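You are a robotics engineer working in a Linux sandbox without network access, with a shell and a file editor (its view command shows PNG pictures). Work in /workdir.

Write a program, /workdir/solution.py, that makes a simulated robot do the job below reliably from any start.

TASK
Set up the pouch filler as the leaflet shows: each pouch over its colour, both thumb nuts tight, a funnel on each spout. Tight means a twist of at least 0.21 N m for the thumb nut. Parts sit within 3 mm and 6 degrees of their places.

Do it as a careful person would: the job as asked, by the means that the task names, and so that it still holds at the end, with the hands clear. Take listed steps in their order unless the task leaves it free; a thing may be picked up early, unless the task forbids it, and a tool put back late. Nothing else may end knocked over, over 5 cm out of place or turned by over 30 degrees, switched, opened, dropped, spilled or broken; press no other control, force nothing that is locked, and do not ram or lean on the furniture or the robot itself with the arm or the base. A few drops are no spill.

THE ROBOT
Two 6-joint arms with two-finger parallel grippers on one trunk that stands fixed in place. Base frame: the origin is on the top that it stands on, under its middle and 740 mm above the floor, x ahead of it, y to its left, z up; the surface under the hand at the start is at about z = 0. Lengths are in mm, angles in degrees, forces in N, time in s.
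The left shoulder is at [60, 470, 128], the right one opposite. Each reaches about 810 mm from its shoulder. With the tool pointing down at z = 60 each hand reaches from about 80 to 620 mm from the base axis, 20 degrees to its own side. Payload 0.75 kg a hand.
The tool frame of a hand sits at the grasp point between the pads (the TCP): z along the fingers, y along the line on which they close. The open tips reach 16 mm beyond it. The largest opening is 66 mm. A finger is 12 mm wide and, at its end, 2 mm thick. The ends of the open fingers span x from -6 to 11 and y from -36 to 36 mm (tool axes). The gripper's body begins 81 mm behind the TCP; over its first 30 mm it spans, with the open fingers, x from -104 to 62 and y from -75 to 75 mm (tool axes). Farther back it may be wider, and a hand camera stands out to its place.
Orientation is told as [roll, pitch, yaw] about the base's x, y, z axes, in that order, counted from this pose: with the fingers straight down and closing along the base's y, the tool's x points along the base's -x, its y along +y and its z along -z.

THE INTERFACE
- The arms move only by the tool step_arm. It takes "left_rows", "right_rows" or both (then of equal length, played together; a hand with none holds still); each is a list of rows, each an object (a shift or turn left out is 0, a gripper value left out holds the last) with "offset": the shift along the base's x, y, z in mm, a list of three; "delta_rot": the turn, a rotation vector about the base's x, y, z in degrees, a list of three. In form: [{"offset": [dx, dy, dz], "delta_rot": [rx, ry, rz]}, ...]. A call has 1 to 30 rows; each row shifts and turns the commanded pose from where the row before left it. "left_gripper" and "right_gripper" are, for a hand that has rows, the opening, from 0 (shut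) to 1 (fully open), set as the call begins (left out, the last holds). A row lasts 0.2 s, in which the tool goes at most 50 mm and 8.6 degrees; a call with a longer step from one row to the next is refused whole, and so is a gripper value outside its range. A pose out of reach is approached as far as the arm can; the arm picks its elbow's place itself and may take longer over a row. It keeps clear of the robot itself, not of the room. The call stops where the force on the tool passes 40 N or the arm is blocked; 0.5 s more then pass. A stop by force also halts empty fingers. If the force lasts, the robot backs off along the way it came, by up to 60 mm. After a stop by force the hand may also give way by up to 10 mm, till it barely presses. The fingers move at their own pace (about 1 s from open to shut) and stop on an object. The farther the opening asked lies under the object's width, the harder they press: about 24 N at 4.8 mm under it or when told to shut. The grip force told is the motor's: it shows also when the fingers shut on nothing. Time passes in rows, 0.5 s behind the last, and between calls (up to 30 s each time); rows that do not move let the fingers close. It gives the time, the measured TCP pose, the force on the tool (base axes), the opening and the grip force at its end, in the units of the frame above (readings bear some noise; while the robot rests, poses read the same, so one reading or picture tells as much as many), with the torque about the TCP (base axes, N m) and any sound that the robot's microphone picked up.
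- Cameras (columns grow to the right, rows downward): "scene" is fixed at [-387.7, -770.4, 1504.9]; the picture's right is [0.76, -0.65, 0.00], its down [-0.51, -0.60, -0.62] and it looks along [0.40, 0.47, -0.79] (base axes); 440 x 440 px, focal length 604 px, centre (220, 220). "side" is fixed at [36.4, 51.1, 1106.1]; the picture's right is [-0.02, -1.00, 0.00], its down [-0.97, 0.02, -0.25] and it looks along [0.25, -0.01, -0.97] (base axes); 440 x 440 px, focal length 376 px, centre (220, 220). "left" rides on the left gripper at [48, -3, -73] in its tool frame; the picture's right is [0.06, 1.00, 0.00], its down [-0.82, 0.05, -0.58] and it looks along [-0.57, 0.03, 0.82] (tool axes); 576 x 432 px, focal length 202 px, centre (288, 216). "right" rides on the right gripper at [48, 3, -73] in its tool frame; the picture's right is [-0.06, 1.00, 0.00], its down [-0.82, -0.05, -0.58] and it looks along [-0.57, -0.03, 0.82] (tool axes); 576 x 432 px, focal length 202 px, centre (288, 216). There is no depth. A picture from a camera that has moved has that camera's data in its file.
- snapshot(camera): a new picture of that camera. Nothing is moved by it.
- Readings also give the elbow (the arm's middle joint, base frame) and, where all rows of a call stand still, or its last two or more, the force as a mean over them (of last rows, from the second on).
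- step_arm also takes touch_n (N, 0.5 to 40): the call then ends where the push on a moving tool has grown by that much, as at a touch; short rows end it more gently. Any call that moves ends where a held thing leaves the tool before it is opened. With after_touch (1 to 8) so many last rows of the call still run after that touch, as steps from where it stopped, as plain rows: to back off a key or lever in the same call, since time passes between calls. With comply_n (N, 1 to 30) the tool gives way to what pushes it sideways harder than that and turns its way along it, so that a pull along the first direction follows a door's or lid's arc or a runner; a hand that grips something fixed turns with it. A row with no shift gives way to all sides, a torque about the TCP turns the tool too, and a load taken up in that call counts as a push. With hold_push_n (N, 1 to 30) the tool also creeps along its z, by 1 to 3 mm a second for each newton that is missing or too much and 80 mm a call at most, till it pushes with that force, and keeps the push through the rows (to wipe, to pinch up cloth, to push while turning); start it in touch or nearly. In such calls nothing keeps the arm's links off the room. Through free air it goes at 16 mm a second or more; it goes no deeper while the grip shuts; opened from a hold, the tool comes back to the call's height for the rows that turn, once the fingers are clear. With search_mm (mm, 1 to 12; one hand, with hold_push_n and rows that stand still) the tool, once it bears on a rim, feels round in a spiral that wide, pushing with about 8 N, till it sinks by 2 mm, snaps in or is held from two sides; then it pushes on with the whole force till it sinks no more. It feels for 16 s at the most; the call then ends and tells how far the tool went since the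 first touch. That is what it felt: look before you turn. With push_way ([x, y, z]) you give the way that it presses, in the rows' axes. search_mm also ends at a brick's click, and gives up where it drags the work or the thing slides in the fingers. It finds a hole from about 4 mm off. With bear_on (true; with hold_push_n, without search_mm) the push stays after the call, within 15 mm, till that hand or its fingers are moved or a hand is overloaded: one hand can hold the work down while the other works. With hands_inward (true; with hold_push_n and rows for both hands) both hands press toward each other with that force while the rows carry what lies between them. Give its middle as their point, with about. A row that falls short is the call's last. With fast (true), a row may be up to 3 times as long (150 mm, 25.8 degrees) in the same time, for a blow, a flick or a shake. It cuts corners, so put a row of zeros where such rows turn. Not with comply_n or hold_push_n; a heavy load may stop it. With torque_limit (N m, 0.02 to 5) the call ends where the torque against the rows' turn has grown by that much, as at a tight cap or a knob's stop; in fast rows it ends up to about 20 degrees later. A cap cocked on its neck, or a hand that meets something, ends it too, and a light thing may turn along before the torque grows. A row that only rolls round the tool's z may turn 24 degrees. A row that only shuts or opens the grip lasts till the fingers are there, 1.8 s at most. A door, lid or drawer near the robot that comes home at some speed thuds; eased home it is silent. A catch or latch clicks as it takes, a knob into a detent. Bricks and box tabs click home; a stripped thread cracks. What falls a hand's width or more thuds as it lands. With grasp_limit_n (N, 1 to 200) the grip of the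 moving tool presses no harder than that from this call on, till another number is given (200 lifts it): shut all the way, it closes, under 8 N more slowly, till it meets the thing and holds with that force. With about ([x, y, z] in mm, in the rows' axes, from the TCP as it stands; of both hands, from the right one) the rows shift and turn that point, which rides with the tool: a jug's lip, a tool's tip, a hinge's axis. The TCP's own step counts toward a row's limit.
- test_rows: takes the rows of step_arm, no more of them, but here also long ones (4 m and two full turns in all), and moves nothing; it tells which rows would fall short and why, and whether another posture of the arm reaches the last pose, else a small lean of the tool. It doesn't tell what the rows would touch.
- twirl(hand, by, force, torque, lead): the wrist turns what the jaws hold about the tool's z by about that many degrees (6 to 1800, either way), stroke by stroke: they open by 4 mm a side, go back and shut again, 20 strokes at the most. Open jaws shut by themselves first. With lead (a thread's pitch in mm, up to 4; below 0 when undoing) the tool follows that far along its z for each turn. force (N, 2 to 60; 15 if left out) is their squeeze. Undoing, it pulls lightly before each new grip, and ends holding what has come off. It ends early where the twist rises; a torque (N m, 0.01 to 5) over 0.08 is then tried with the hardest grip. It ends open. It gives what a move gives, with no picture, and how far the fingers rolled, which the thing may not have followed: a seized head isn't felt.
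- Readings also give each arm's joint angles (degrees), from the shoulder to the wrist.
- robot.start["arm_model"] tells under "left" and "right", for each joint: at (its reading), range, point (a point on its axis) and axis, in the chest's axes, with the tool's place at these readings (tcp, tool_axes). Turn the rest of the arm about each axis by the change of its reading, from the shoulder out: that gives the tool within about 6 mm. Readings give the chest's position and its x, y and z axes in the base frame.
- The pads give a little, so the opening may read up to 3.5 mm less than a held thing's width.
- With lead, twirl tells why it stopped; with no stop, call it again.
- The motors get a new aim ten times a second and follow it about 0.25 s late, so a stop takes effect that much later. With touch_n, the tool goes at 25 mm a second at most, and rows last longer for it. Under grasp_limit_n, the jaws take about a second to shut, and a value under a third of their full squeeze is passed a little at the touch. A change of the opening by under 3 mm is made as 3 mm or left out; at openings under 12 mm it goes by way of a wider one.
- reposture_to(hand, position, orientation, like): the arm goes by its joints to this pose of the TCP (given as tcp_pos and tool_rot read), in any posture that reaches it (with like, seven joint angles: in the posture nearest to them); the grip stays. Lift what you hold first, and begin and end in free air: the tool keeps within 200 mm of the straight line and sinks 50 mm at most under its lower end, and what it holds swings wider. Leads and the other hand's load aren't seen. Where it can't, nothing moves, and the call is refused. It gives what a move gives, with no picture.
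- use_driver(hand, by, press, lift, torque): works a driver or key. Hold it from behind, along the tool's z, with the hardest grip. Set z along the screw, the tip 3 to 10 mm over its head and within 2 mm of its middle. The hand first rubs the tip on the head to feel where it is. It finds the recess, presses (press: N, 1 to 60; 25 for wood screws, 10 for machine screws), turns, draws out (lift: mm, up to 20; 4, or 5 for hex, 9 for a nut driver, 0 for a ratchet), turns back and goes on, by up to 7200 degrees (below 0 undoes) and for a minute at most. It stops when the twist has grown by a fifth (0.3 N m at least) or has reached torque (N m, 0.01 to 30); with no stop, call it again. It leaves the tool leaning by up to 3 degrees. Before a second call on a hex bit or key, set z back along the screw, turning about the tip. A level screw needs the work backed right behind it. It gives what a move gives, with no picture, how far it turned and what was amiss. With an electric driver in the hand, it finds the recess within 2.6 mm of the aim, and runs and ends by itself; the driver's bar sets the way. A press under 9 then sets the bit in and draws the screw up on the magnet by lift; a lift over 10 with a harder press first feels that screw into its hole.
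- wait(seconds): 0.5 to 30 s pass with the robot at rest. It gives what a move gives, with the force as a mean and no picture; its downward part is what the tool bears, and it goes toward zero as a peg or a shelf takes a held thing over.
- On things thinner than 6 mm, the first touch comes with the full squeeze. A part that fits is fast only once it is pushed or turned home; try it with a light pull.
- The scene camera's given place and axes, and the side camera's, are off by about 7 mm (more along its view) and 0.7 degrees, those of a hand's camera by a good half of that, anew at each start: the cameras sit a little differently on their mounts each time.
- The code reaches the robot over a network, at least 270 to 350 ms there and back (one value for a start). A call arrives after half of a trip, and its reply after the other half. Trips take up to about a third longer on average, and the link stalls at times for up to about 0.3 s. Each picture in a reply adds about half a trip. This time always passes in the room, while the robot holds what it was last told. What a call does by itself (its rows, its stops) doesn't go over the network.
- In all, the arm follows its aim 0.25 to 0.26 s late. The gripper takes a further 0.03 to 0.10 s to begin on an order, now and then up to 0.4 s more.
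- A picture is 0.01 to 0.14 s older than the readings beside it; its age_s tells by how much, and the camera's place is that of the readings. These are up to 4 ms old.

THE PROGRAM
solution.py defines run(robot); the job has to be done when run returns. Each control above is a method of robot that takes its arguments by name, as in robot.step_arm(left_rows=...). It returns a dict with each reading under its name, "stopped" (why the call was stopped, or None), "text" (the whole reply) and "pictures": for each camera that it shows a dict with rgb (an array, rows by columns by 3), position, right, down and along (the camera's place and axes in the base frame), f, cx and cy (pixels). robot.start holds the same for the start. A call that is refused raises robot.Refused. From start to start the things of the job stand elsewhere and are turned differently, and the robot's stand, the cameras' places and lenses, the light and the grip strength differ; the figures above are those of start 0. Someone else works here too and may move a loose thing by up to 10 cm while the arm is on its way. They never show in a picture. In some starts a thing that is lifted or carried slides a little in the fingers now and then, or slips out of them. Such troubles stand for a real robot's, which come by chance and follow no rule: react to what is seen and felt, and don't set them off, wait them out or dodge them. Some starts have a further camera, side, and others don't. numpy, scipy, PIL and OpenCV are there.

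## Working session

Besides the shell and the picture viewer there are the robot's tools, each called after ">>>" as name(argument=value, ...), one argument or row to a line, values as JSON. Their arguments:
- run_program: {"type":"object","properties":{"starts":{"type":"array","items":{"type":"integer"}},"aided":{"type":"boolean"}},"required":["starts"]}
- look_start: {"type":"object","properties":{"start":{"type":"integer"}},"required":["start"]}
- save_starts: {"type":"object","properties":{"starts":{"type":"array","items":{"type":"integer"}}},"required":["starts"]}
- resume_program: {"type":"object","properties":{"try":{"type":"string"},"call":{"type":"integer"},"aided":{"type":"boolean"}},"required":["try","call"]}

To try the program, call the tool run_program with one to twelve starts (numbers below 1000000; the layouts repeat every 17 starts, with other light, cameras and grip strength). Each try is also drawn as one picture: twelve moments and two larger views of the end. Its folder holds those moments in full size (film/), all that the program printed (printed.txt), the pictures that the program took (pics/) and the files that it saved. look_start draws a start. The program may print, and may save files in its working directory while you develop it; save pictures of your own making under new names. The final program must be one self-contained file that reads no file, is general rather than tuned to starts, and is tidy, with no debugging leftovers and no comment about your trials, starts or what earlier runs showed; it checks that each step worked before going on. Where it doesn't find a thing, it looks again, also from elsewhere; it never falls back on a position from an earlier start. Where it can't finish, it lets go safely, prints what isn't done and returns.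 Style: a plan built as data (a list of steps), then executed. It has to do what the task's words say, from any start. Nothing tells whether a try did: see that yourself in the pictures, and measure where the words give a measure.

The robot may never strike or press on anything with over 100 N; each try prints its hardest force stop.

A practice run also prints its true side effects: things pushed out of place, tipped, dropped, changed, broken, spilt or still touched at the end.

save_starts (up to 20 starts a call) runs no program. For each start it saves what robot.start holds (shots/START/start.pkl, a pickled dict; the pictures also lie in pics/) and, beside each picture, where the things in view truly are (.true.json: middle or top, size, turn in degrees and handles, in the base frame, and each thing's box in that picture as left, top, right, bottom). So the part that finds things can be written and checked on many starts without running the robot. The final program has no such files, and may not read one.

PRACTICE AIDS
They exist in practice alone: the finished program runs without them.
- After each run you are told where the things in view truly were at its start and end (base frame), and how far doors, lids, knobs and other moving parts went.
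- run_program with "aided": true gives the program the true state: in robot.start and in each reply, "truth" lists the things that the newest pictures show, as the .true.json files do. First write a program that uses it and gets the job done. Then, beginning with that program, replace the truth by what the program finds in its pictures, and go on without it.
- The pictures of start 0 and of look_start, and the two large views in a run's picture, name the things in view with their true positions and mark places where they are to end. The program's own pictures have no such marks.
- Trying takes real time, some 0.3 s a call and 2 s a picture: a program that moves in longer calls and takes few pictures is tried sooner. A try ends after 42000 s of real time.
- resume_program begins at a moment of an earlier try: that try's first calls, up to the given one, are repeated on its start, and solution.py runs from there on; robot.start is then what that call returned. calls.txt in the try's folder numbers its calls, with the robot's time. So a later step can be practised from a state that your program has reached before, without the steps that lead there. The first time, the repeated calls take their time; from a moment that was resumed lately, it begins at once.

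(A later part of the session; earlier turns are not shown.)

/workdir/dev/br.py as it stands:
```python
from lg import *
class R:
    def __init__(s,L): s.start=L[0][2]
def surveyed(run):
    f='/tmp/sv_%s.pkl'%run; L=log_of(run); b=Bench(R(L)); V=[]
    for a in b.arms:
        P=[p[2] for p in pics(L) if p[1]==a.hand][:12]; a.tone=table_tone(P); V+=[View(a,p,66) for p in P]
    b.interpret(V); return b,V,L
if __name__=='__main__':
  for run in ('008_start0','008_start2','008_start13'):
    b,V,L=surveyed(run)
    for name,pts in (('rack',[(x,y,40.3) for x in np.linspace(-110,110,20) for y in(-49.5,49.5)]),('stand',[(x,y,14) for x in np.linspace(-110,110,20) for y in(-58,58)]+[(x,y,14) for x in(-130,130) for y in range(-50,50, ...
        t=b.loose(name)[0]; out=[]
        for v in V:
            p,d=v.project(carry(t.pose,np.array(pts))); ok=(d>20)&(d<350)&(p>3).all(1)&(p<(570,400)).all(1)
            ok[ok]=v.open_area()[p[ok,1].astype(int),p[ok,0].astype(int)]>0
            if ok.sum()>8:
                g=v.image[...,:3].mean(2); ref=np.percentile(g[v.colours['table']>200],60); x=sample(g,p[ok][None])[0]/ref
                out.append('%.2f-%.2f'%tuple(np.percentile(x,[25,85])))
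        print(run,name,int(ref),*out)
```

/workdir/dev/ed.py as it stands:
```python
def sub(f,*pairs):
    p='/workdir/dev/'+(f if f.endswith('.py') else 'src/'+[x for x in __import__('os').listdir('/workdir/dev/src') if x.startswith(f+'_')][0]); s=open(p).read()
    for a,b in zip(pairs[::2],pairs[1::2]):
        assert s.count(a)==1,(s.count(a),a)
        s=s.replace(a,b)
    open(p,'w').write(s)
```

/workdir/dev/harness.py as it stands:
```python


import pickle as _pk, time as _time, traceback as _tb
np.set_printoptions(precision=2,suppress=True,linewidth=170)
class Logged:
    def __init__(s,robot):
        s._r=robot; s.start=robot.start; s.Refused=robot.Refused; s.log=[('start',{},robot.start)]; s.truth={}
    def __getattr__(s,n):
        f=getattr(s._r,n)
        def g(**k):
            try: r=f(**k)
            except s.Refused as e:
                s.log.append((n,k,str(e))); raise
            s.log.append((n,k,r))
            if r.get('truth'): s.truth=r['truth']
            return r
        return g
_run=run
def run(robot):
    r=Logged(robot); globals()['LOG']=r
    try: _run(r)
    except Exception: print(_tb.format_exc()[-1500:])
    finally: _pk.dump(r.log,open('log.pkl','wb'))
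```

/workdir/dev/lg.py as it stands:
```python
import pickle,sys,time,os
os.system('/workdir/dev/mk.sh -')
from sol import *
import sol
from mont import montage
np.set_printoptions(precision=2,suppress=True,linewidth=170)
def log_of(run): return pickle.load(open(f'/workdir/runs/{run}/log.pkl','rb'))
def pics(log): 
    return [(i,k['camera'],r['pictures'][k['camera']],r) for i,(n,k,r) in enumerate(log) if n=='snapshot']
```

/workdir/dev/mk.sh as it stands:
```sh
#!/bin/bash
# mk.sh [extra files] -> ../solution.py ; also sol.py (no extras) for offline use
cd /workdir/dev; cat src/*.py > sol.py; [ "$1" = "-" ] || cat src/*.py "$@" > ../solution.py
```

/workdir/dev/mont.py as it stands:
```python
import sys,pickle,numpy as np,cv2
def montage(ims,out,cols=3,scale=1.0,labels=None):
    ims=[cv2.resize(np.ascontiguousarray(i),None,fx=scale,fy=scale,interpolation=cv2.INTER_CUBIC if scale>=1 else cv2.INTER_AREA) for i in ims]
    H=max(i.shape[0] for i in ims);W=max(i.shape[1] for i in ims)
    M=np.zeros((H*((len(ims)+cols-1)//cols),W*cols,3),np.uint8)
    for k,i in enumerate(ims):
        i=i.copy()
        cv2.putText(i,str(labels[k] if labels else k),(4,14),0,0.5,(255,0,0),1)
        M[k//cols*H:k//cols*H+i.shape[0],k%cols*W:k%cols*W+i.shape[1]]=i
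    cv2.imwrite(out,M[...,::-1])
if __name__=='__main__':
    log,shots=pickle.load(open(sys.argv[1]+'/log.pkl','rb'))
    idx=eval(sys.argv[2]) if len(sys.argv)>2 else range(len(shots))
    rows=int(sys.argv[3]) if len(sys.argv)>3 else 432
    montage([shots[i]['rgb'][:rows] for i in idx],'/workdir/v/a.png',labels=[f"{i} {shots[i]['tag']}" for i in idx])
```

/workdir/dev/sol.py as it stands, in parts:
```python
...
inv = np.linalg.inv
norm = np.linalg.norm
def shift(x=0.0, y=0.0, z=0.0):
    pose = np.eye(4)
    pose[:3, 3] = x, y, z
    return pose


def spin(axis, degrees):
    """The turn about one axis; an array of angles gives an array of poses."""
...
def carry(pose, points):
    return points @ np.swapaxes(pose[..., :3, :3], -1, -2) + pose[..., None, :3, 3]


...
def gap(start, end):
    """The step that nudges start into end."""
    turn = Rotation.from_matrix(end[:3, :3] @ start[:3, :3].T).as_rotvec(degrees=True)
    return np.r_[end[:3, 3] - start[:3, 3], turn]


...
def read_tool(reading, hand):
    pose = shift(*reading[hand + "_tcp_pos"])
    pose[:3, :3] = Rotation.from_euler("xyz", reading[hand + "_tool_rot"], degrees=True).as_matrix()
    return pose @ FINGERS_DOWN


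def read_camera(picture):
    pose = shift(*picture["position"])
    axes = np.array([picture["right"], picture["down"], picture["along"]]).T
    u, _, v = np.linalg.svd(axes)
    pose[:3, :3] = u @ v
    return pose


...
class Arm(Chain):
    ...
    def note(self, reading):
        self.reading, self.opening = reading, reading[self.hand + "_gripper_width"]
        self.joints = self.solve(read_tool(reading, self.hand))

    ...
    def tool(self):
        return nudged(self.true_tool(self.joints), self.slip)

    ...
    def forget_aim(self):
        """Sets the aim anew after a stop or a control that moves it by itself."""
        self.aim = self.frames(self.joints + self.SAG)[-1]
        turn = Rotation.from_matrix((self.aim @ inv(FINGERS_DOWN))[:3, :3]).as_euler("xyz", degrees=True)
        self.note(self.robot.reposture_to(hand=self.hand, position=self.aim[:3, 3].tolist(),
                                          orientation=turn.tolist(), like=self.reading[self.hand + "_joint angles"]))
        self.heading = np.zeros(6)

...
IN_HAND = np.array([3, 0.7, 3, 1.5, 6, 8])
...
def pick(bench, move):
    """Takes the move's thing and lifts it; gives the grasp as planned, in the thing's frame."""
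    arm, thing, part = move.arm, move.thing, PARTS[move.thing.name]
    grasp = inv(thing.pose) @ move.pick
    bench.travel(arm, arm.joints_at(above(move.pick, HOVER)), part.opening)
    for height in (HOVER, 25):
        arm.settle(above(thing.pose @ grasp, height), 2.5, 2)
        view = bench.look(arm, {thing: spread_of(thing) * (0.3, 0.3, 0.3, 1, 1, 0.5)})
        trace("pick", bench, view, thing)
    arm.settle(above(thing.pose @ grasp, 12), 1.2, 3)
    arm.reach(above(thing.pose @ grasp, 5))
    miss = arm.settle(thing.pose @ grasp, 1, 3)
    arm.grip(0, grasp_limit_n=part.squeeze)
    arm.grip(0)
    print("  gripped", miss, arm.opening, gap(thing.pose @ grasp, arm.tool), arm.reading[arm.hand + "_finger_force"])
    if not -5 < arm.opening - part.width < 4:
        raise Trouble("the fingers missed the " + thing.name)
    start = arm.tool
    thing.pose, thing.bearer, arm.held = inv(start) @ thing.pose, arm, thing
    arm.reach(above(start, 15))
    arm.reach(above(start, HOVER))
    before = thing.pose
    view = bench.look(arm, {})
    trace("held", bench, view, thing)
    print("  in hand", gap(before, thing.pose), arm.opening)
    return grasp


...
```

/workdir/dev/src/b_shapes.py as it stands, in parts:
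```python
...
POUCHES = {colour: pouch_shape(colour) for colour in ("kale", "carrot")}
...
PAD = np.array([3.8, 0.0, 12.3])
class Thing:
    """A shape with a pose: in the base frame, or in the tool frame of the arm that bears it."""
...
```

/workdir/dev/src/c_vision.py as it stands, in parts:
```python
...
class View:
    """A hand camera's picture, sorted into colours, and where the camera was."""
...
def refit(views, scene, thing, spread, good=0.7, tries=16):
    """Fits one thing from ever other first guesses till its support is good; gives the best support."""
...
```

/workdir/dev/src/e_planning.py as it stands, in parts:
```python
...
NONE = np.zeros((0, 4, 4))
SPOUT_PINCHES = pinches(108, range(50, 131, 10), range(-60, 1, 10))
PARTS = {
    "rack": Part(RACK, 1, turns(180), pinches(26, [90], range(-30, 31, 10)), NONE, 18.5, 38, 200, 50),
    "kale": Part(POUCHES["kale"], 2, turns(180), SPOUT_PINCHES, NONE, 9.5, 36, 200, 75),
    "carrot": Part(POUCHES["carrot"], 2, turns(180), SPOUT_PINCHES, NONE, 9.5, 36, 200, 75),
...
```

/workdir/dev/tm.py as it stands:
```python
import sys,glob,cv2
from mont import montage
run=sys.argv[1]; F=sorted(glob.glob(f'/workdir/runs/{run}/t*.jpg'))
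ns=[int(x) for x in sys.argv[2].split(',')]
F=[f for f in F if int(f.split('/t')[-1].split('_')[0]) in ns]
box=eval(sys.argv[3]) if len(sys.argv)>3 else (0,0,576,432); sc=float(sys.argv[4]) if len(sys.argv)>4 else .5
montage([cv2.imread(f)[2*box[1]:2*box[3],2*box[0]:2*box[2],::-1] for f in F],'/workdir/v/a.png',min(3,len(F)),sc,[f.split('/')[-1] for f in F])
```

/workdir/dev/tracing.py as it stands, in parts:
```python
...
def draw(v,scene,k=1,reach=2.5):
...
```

View /workdir/v/a.png

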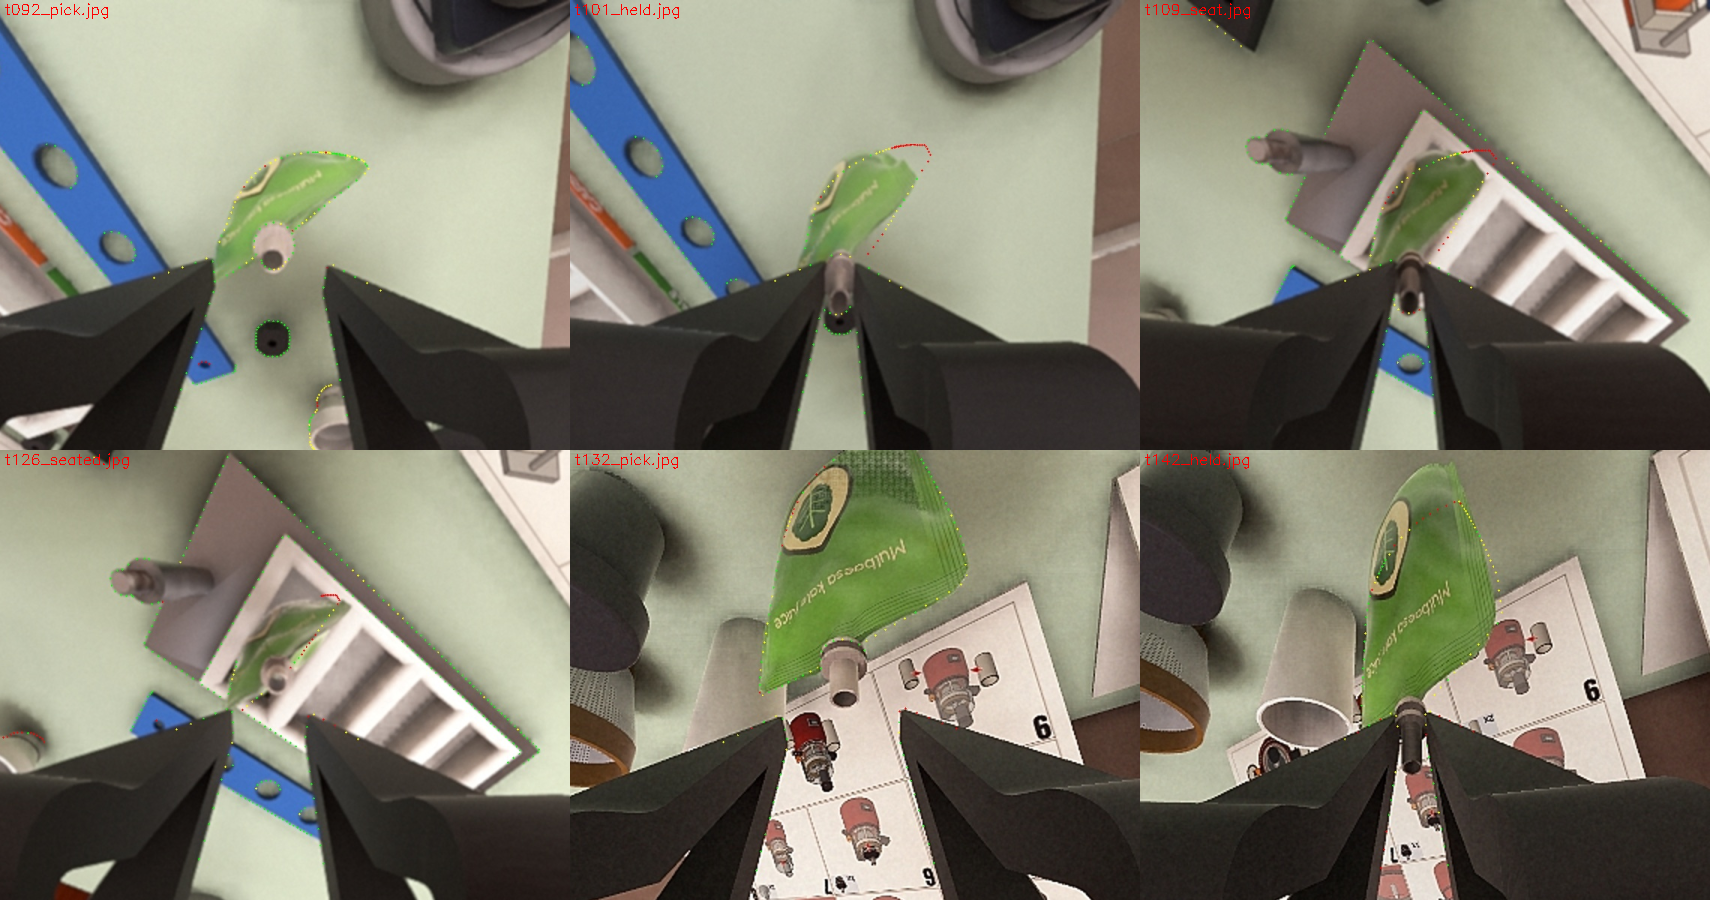

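```bash
cd /workdir/dev; sed -i 's/SPOUT_PINCHES, NONE, 9.5, 36, 200/SPOUT_PINCHES, NONE, 16, 38, 5/; s/pinches(108, range(50, 131, 10)/pinches(107, range(50, 131, 10)/' src/e_planning.py; ./mk.sh tracing.py harness.py; grep -n "SPOUT_PINCHES" src/e_planning.py
```

```text
20:SPOUT_PINCHES = pinches(107, range(50, 131, 10), range(-60, 1, 10))
23:    "kale": Part(POUCHES["kale"], 2, turns(180), SPOUT_PINCHES, NONE, 16, 38, 5, 75),
24:    "carrot": Part(POUCHES["carrot"], 2, turns(180), SPOUT_PINCHES, NONE, 16, 38, 5, 75),
```

>>> run_program(
  starts=[0],
  aided=true,
)

```text
start 0: the program ran to its end; ended at 206 s after 109 calls; force stops 0; side effects: none; picture: runs/013_start0/film.png
truly, at the start (base frame, mm): filling stand middle [368.0, 49.0, 71.0], turned -89.0 degrees; pouch rack middle [294.0, 376.0, 20.0], turned -96.0 degrees; blue bridge middle [245.0, 27.0, 5.0], turned -89.0 degrees; empty kale pouch middle [123.0, 65.0, 60.0], turned 15.0 degrees; small funnel middle [459.0, 458.0, 28.0], turned 87.0 degrees; empty kale pouch middle [454.0, -312.0, 60.0], turned -89.0 degrees; small funnel middle [671.0, 289.0, 28.0], turned -48.0 degrees; empty carrot pouch middle [150.0, -306.0, 60.0], turned 144.0 degrees; small funnel middle [146.0, 266.0, 28.0], turned -176.0 degrees; empty carrot pouch middle [335.0, -225.0, 60.0], turned -176.0 degrees; small funnel middle [618.0, 440.0, 28.0], turned -162.0 degrees; thumb nut middle [171.0, 170.0, 10.0], turned -46.0 degrees; thumb nut middle [477.0, 207.0, 10.0], turned 76.0 degrees; leaflet middle [611.0, 10.0, 133.0], turned -90.0 degrees; funnel holder middle [448.0, 345.0, 7.0], turned -90.0 degrees; pusher middle [398.0, -405.0, 39.0], turned -90.0 degrees
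truly, at the end (base frame, mm): filling stand middle [368.0, 49.0, 71.0], turned -89.0 degrees; pouch rack middle [369.0, 48.0, 28.0], turned -89.0 degrees; blue bridge middle [245.0, 27.0, 5.0], turned -89.0 degrees; empty kale pouch middle [82.0, 66.0, 15.0], turned -73.0 degrees; small funnel middle [459.0, 458.0, 28.0], turned 87.0 degrees; empty kale pouch middle [454.0, -312.0, 60.0], turned -89.0 degrees; small funnel middle [671.0, 289.0, 28.0], turned -48.0 degrees; empty carrot pouch middle [150.0, -306.0, 60.0], turned 144.0 degrees; small funnel middle [146.0, 266.0, 28.0], turned -176.0 degrees; empty carrot pouch middle [335.0, -225.0, 60.0], turned -176.0 degrees; small funnel middle [618.0, 440.0, 28.0], turned -162.0 degrees; thumb nut middle [171.0, 170.0, 10.0], turned -46.0 degrees; thumb nut middle [477.0, 207.0, 10.0], turned 76.0 degrees; auger middle [288.0, -410.0, 49.0], turned -90.0 degrees; pusher middle [398.0, -405.0, 39.0], turned -90.0 degrees; wiper cage middle [283.0, -525.0, 36.0], turned -90.0 degrees
0.2 t3.1/1 stand s0.24/36 e[-4.9 -1.4 -0.7] y0.5 t0.1/0 slip [-0.2 -0.   0.  -0.   0.  -0. ]
  in hand [-2.2  -0.13 -0.88  0.25 -3.86  0.01] base [ 0.12  0.   -0.    0.    0.    0.03]
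 75 seat  rack s0.75/39 e[-3.8 -1.8  1.4] y0.1 t0.2/4 stand s0.92/11 e[-4.  -1.3 -0.7] y0.7 t0.1/0 slip [-1.6 -0.   0.3 -0.   0.  -0.1]
  in hand [ 0. -0. -0. -0. -0.  0.] base [ 0.89  0.03 -0.    0.    0.    0.17]
    over [-1.09  0.17  8.42  0.13  0.34 -0.51] [2.6, -4.2, -2.0] [ 1.88  2.24 13.02]
    z6 [-0.07  0.05  8.7   0.03 -0.03  0.23] [2.4, -4.2, -1.7] [ 3.13  1.59 10.71]
    z-2 [ 0.83 -0.56  3.03 -0.56 -0.5   0.14] [-0.8, 0.6, 4.8] [ 0.8   2.71 -5.14]
    felt [ 0.95 -1.03  0.66 -0.4  -0.1   0.01] [0.4, -1.9, 7.7] [ 0.68  3.14 -2.63]
 89 seated  rack s0.96/92 e[-4.8 -1.4  0.4] y0.7 t0.2/0 slip [-1.3  0.2  0.2  0.1 -0.   0.2]
  result [ 0.16 -1.05  0.13  0.12  0.02 -0.03]
STEP kale left 0.0 call 90
 95 pick  kale s0.76/59 e[-5.6 -2.3 -0.6] y-0.8 t0.0/0 slip [-0.3 -0.8  0.6  0.2 -0.3 -0.1]
 97 pick  kale s0.77/61 e[-5.2 -2.5 -0.2] y-0.9 t0.0/0 slip [ 0.1 -0.8  0.7  0.2  0.  -0. ]
  gripped [ 0.16  0.27  0.15 -0.35 -0.06 -0.02] 13.2 [ 0.12  1.36 -2.31 -0.11  0.25  0.02] 3.7
 106 held  kale s0.67/48 e[-4.   1.2 -4. ] y4.2 t1.4/2 slip [-0.1 -0.1  1.   0.  -0.  -0.2]
  in hand [-1.95  0.84  4.16 -0.48  1.01 -6.03] 13.2
Traceback (most recent call last):
  File "solution.py", line 1319, in run
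    try: _run(r)
         ~~~~^^^
  File "solution.py", line 1269, in run
    seat(bench, move, step)
    ~~~~^^^^^^^^^^^^^^^^^^^
  File "solution.py", line 1208, in seat
    bench.travel(arm, arm.joints_at(above(nearest_goal(thing, target(), move.place), part.entry)))
    ~~~~~~~~~~~~^^^^^^^^^^^^^^^^^^^^^^^^^^^^^^^^^^^^^^^^^^^^^^^^^^^^^^^^^^^^^^^^^^^^^^^^^^^^^^^^^^
  File "solution.py", line 1061, in travel
    arm.go(waypoint, 25 if arm.held else 40, opening=opening)
    ~~~~~~^^^^^^^^^^^^^^^^^^^^^^^^^^^^^^^^^^^^^^^^^^^^^^^^^^^
  File "solution.py", line 966, in go
    self.steer([joints + self.SAG + self.PLAY / 2 * np.sign(joints - self.joints)], pace, **options)
    ~~~~~~~~~~^^^^^^^^^^^^^^^^^^^^^^^^^^^^^^^^^^^^^^^^^^^^^^^^^^^^^^^^^^^^^^^^^^^^^^^^^^^^^^^^^^^^^^
  File "solution.py", line 962, in steer
    self.play(poses + poses[-1:] * rest, **options)
    ~~~~~~~~~^^^^^^^^^^^^^^^^^^^^^^^^^^^^^^^^^^^^^^
  File "solution.py", line 944, in play
    raise Trouble("the %s arm was stopped: %s" % (self.hand, self.reading["stopped"]))
<run_path>.Trouble: the left arm was stopped: None
```

```bash
cd /workdir/dev; cat > calls.py <<'E'
from lg import *
L=log_of(sys.argv[1]); a,b=int(sys.argv[2]),int(sys.argv[3])
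for i,(n,k,r) in list(enumerate(L))[a:b]:
    if isinstance(r,str): print(i,n,'REFUSED',r); continue
    h=k.get('hand') or ('left' if 'left_rows' in k else 'right')
    if n=='snapshot': print(i,'snap'); continue
    rows=k.get(h+'_rows',[]); tot=np.sum([x['offset'] for x in rows],0) if rows else ''
    ex={a:b for a,b in r.items() if not a.startswith(('left','right','chest','text','truth','pictures','time')) and b is not None}
    print(i,n[:4],h[0],len(rows),tot,{a:(round(b,2) if isinstance(b,float) else b) for a,b in k.items() if 'rows' not in a and a not in('hand','like','position','orientation') and b is not None} or '','t%.0f'%r['time'],r[h+'_tcp_pos'],r[h+'_force'],'w',r[h+'_gripper_width'],r[h+'_finger_force'],ex or '')
    if len(sys.argv)>4: print('    ',r['text'][:int(sys.argv[4])].replace('\n',' | '))
E
python3 calls.py 013_start0 101 110; python3 calls.py 013_start0 108 110 260 | grep "^  "; sed -n 2,14p ../runs/013_start0/printed.txt; python3 tm.py 013_start0 69,73,75,106 "(0,0,576,300)" 0.5
```

```text
101 step l 2 [ 0.37  0.83 -6.48]  t190 [124.7, 58.3, 119.2] [0.2, 0.0, 1.4] w 37.6 0.0 
102 step l 3 [0. 0. 0.] {'grasp_limit_n': 5, 'left_gripper': 0.0} t193 [124.7, 59.5, 116.6] [-0.3, 0.1, 2.0] w 14.1 3.6 
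103 step l 3 [0. 0. 0.] {'left_gripper': 0.0} t195 [124.7, 59.5, 116.6] [-0.4, 0.0, 0.0] w 13.2 3.7 
104 step l 6 [ 0.46 -0.46 25.84]  t197 [125.3, 59.1, 130.2] [-0.2, -1.1, -1.4] w 13.2 3.0 
105 step l 8 [ 0.21  1.87 41.51]  t199 [126.0, 59.7, 172.7] [1.1, -0.9, -2.0] w 13.2 3.4 
106 snap
107 step l 5 [17.14 23.73 -3.74]  t202 [143.0, 79.9, 173.6] [0.8, -3.5, -0.2] w 13.2 3.0 
108 step l 30 [200.62  36.15  67.34]  t205 [218.2, 83.1, 204.3] [-0.3, 2.9, -1.2] w 0.0 9.2 {'stopped': 'stopped in row 12 (left hand): the held thing left the tool; the commanded pose is now the measured one', 'stopped in row 12 (left hand)': 'the held thing left the tool; the commanded pose is now the measured one'}
109 repo l 0   t206 [218.1, 83.4, 204.6] [0.1, 1.7, -1.1] w 0.0 9.3 
     time: 205.1 | left_tcp_pos: [218.2, 83.1, 204.3] | left_tool_rot: [2.6, -6.4, -15.8] | left_force: [-0.3, 2.9, -1.2] | left_wrist_torque: [-0.08, 0.02, 0.0] | left_gripper_width: 0.0 | left_finger_force: 9.2 | left_joint angles: [70.9, 10.3, 0.0, 81.6, -6.7, 86.6, 55.6] | lef
     time: 206.2 | left_tcp_pos: [218.1, 83.4, 204.6] | left_tool_rot: [2.7, -6.3, -15.9] | left_force: [0.1, 1.7, -1.1] | left_wrist_torque: [-0.07, -0.01, 0.0] | left_gripper_width: 0.0 | left_finger_force: 9.3 | left_joint angles: [70.9, 10.4, 0.0, 81.5, -6.7, 86.8, 55.4] | lef
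STEP rack left 0.9 call 55
 57 pick  rack s0.99/95 e[-6.2 -1.1  0.3] y0.5 t0.0/0 slip [-2.2 -0.1 -0.1 -0.   0.  -0.1]
 59 pick  rack s0.99/77 e[-6.7 -1.   0.4] y0.6 t0.0/0 slip [-3.  -0.3  0.3  0.1  0.1 -0.1]
  gripped [-0.16  0.35 -0.68  0.14 -0.02 -0.15] 16.6 [ 0.13 -0.18 -0.62 -0.07 -0.01 -0.16] 24.4
 68 held  rack s0.97/38 e[-7.1 -2.5 -2.4] y0.5 t1.2/0 slip [-3.  -0.6 -2.3 -0.3 -0.5 -0. ]
  in hand [-1.46  0.08 -0.14 -0.18 -0.43 -0.02] 16.6
 73 seat  rack s0.85/39 e[-3.1 -1.8  0.5] y-0.2 t3.1/1 stand s0.24/36 e[-4.9 -1.4 -0.7] y0.5 t0.1/0 slip [-0.2 -0.   0.  -0.   0.  -0. ]
  in hand [-2.2  -0.13 -0.88  0.25 -3.86  0.01] base [ 0.12  0.   -0.    0.    0.    0.03]
 75 seat  rack s0.75/39 e[-3.8 -1.8  1.4] y0.1 t0.2/4 stand s0.92/11 e[-4.  -1.3 -0.7] y0.7 t0.1/0 slip [-1.6 -0.   0.3 -0.   0.  -0.1]
  in hand [ 0. -0. -0. -0. -0.  0.] base [ 0.89  0.03 -0.    0.    0.    0.17]
    over [-1.09  0.17  8.42  0.13  0.34 -0.51] [2.6, -4.2, -2.0] [ 1.88  2.24 13.02]
    z6 [-0.07  0.05  8.7   0.03 -0.03  0.23] [2.4, -4.2, -1.7] [ 3.13  1.59 10.71]
    z-2 [ 0.83 -0.56  3.03 -0.56 -0.5   0.14] [-0.8, 0.6, 4.8] [ 0.8   2.71 -5.14]
```

View /workdir/v/a.png

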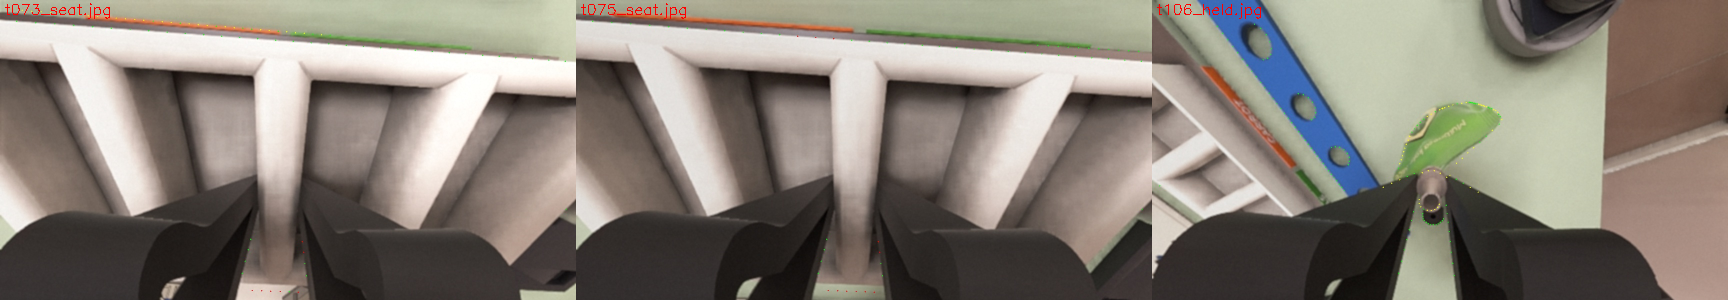

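```bash
cd /workdir/dev; python3 - <<'E'
from ed import sub
sub('b','''        self.error = np.zeros(6)

    @property
    def middle''','''        self.error, self.squash = np.zeros(6), 1.0

    @property
    def middle''')
sub('c','''        return self.tool @ thing.pose if thing.bearer else thing.pose
''','''        if thing.bearer:
            return self.tool @ np.diag([1, thing.squash, 1, 1]) @ thing.pose
        return thing.pose
''','''        points, stretch, *faces = np.moveaxis(shape.samples @ pose[:3, :3].T, 1, 0)
        points = points + pose[:3, 3]
''','''        points, stretch = carry(pose, shape.samples[:, 0]), shape.samples[:, 1] @ pose[:3, :3].T
        faces = np.moveaxis(shape.samples[:, 2:] @ inv(pose[:3, :3]), 1, 0)
''')
E
cat > sq.py <<'E'
from br import *
exec(open('tracing.py').read())
ims=[]
for run,n in (('012_start0',101),('012_start0',142),('013_start0',106)):
    b,V,L=surveyed(run); r=L[n][2]; h=L[n][1]['camera']; a=[x for x in b.arms if x.hand==h][0]; w=L[n-1][2][h+'_gripper_width']
    v=View(a,r['pictures'][h],w); t=min([x for x in r['truth'] if 'kale' in x['name']],key=lambda x:norm(x['centre']-v.tool[:3,3]))
    T=shift(-5,-2,0)@shift(*t['centre'])@spin(Z,t['yaw'])@shift(z=-59.5); res=[]
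    for s in np.arange(.5,1.01,.05):
        k=Thing('kale',POUCHES['kale'],inv(v.tool)@T,a); k.squash=s
        sh,sz=refit([v],[],k,IN_HAND,good=.95,tries=4); P=v.tool@k.pose; res.append((sh,k))
        print(run,n,w,'%.2f'%s,'%.2f'%sh,gap(T,P),t['tilt'],carry(inv(k.pose),PAD[None])[0])
    ims.append(draw(v,[max(res,key=lambda x:x[0])[1]],2)[:600,200:960])
montage(ims,'../v/a.png',3,.75)
E
python3 sq.py
```

```text
012_start0 101 8.8 0.50 0.56 [-2.41 -2.51  6.12 -0.9   0.66 -8.73] 2 [  0.8    2.77 101.35]
012_start0 101 8.8 0.55 0.65 [-7.66 -0.38  7.05  0.6   3.56 -5.44] 2 [  1.42   3.38 100.56]
012_start0 101 8.8 0.60 0.68 [-4.02 -0.54  4.69 -0.23  1.96 -2.77] 2 [  0.29   2.02 102.77]
012_start0 101 8.8 0.65 0.72 [-2.25  0.7   1.7  -0.37  1.41  0.28] 2 [ -0.83   0.69 105.71]
012_start0 101 8.8 0.70 0.64 [-1.84  2.4  -2.27 -0.11  1.64  2.25] 2 [ -2.09  -0.24 109.66]
012_start0 101 8.8 0.75 0.71 [-0.61  3.8  -3.18 -0.31  1.28  5.97] 2 [ -3.26  -1.64 110.54]
012_start0 101 8.8 0.80 0.64 [ 0.2   5.19 -4.62 -0.13  1.07  8.6 ] 2 [ -4.16  -2.29 111.97]
012_start0 101 8.8 0.85 0.52 [ 0.14  6.02 -5.5   0.04  1.28 10.65] 2 [ -4.84  -2.49 112.85]
012_start0 101 8.8 0.90 0.53 [-2.77  6.08  1.7   2.35  0.94 12.07] 2 [ -0.11  -0.09 105.8 ]
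012_start0 101 8.8 0.95 0.47 [-3.12  6.63  1.67  2.66  1.08 14.34] 2 [ -0.17  -0.12 105.87]
012_start0 101 8.8 1.00 0.42 [-2.35  7.59 -0.2   2.72  0.89 16.17] 2 [ -1.06  -0.48 107.76]
012_start0 142 8.6 0.50 0.64 [  0.21  11.83   4.49   3.41  -4.41 -15.18] 1 [  6.33  10.66 102.63]
012_start0 142 8.6 0.55 0.72 [ 0.14  7.22  2.45  2.2  -2.46 -9.65] 1 [  4.19   6.19 104.68]
012_start0 142 8.6 0.60 0.81 [ 0.63  3.9   2.06  1.25 -1.57 -4.44] 1 [  2.73   3.56 105.04]
012_start0 142 8.6 0.65 0.74 [ 1.91  1.23 -1.22  0.97 -0.43 -1.05] 1 [  0.23   0.29 108.33]
012_start0 142 8.6 0.70 0.68 [ 2.44 -0.69 -1.45  0.72  0.34  3.22] 1 [ -1.57  -1.45 108.52]
012_start0 142 8.6 0.75 0.67 [ 7.86 -2.26 -3.88  0.86 -1.64  3.96] 1 [ -3.88  -2.6  111.07]
012_start0 142 8.6 0.80 0.62 [ 4.59 -3.5  -6.47  0.92  1.87  8.46] 1 [ -6.07  -5.53 113.33]
012_start0 142 8.6 0.85 0.62 [11.21 -4.72 -6.91  0.79 -1.5   9.29] 1 [ -7.56  -4.96 114.13]
012_start0 142 8.6 0.90 0.61 [13.65 -5.98 -7.56  0.32 -2.18 11.21] 1 [ -8.53  -5.47 114.96]
012_start0 142 8.6 0.95 0.39 [14.34 -6.43 -5.72 -1.23 -3.29 13.44] 1 [ -6.02  -4.34 113.44]
012_start0 142 8.6 1.00 0.23 [ 4.07 -0.45 -2.11  0.51 -0.29 12.73] 1 [ -1.44  -1.85 109.2 ]
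013_start0 106 13.2 0.50 0.41 [ -8.82  -1.65  -0.31  -1.27   4.72 -15.69] 2 [  0.05   2.68 104.98]
013_start0 106 13.2 0.55 0.40 [ -7.51  -1.61   2.48  -0.98   3.93 -11.41] 2 [  0.67   2.66 102.09]
013_start0 106 13.2 0.60 0.52 [ -0.86  -4.62   3.04  -1.61   0.23 -14.78] 2 [  0.24   3.98 101.37]
013_start0 106 13.2 0.65 0.50 [ -1.    -4.33   3.4   -1.93   0.07 -11.1 ] 2 [  0.88   3.03 101.02]
013_start0 106 13.2 0.70 0.63 [-0.87 -3.34  8.77 -0.49 -0.67 -7.91] 2 [ 2.62  4.25 95.52]
013_start0 106 13.2 0.75 0.75 [-1.63 -2.15  8.67  0.03 -0.23 -5.17] 2 [ 2.86  3.86 95.58]
013_start0 106 13.2 0.80 0.79 [-1.41 -1.64  4.98 -0.5   0.09 -3.34] 2 [ 1.91  2.56 99.31]
013_start0 106 13.2 0.85 0.76 [-1.52 -0.91  1.61 -0.91  0.77 -1.43] 2 [  0.53   1.34 102.7 ]
013_start0 106 13.2 0.90 0.72 [-1.03  0.12 -1.55 -1.03  0.87  0.36] 2 [ -0.45   0.25 105.83]
013_start0 106 13.2 0.95 0.66 [-1.04  1.   -4.16 -0.97  1.3   1.66] 2 [ -1.48  -0.29 108.42]
013_start0 106 13.2 1.00 0.60 [ 0.1   2.02 -3.64 -1.01  1.03  4.4 ] 2 [ -2.43  -1.07 107.86]
```

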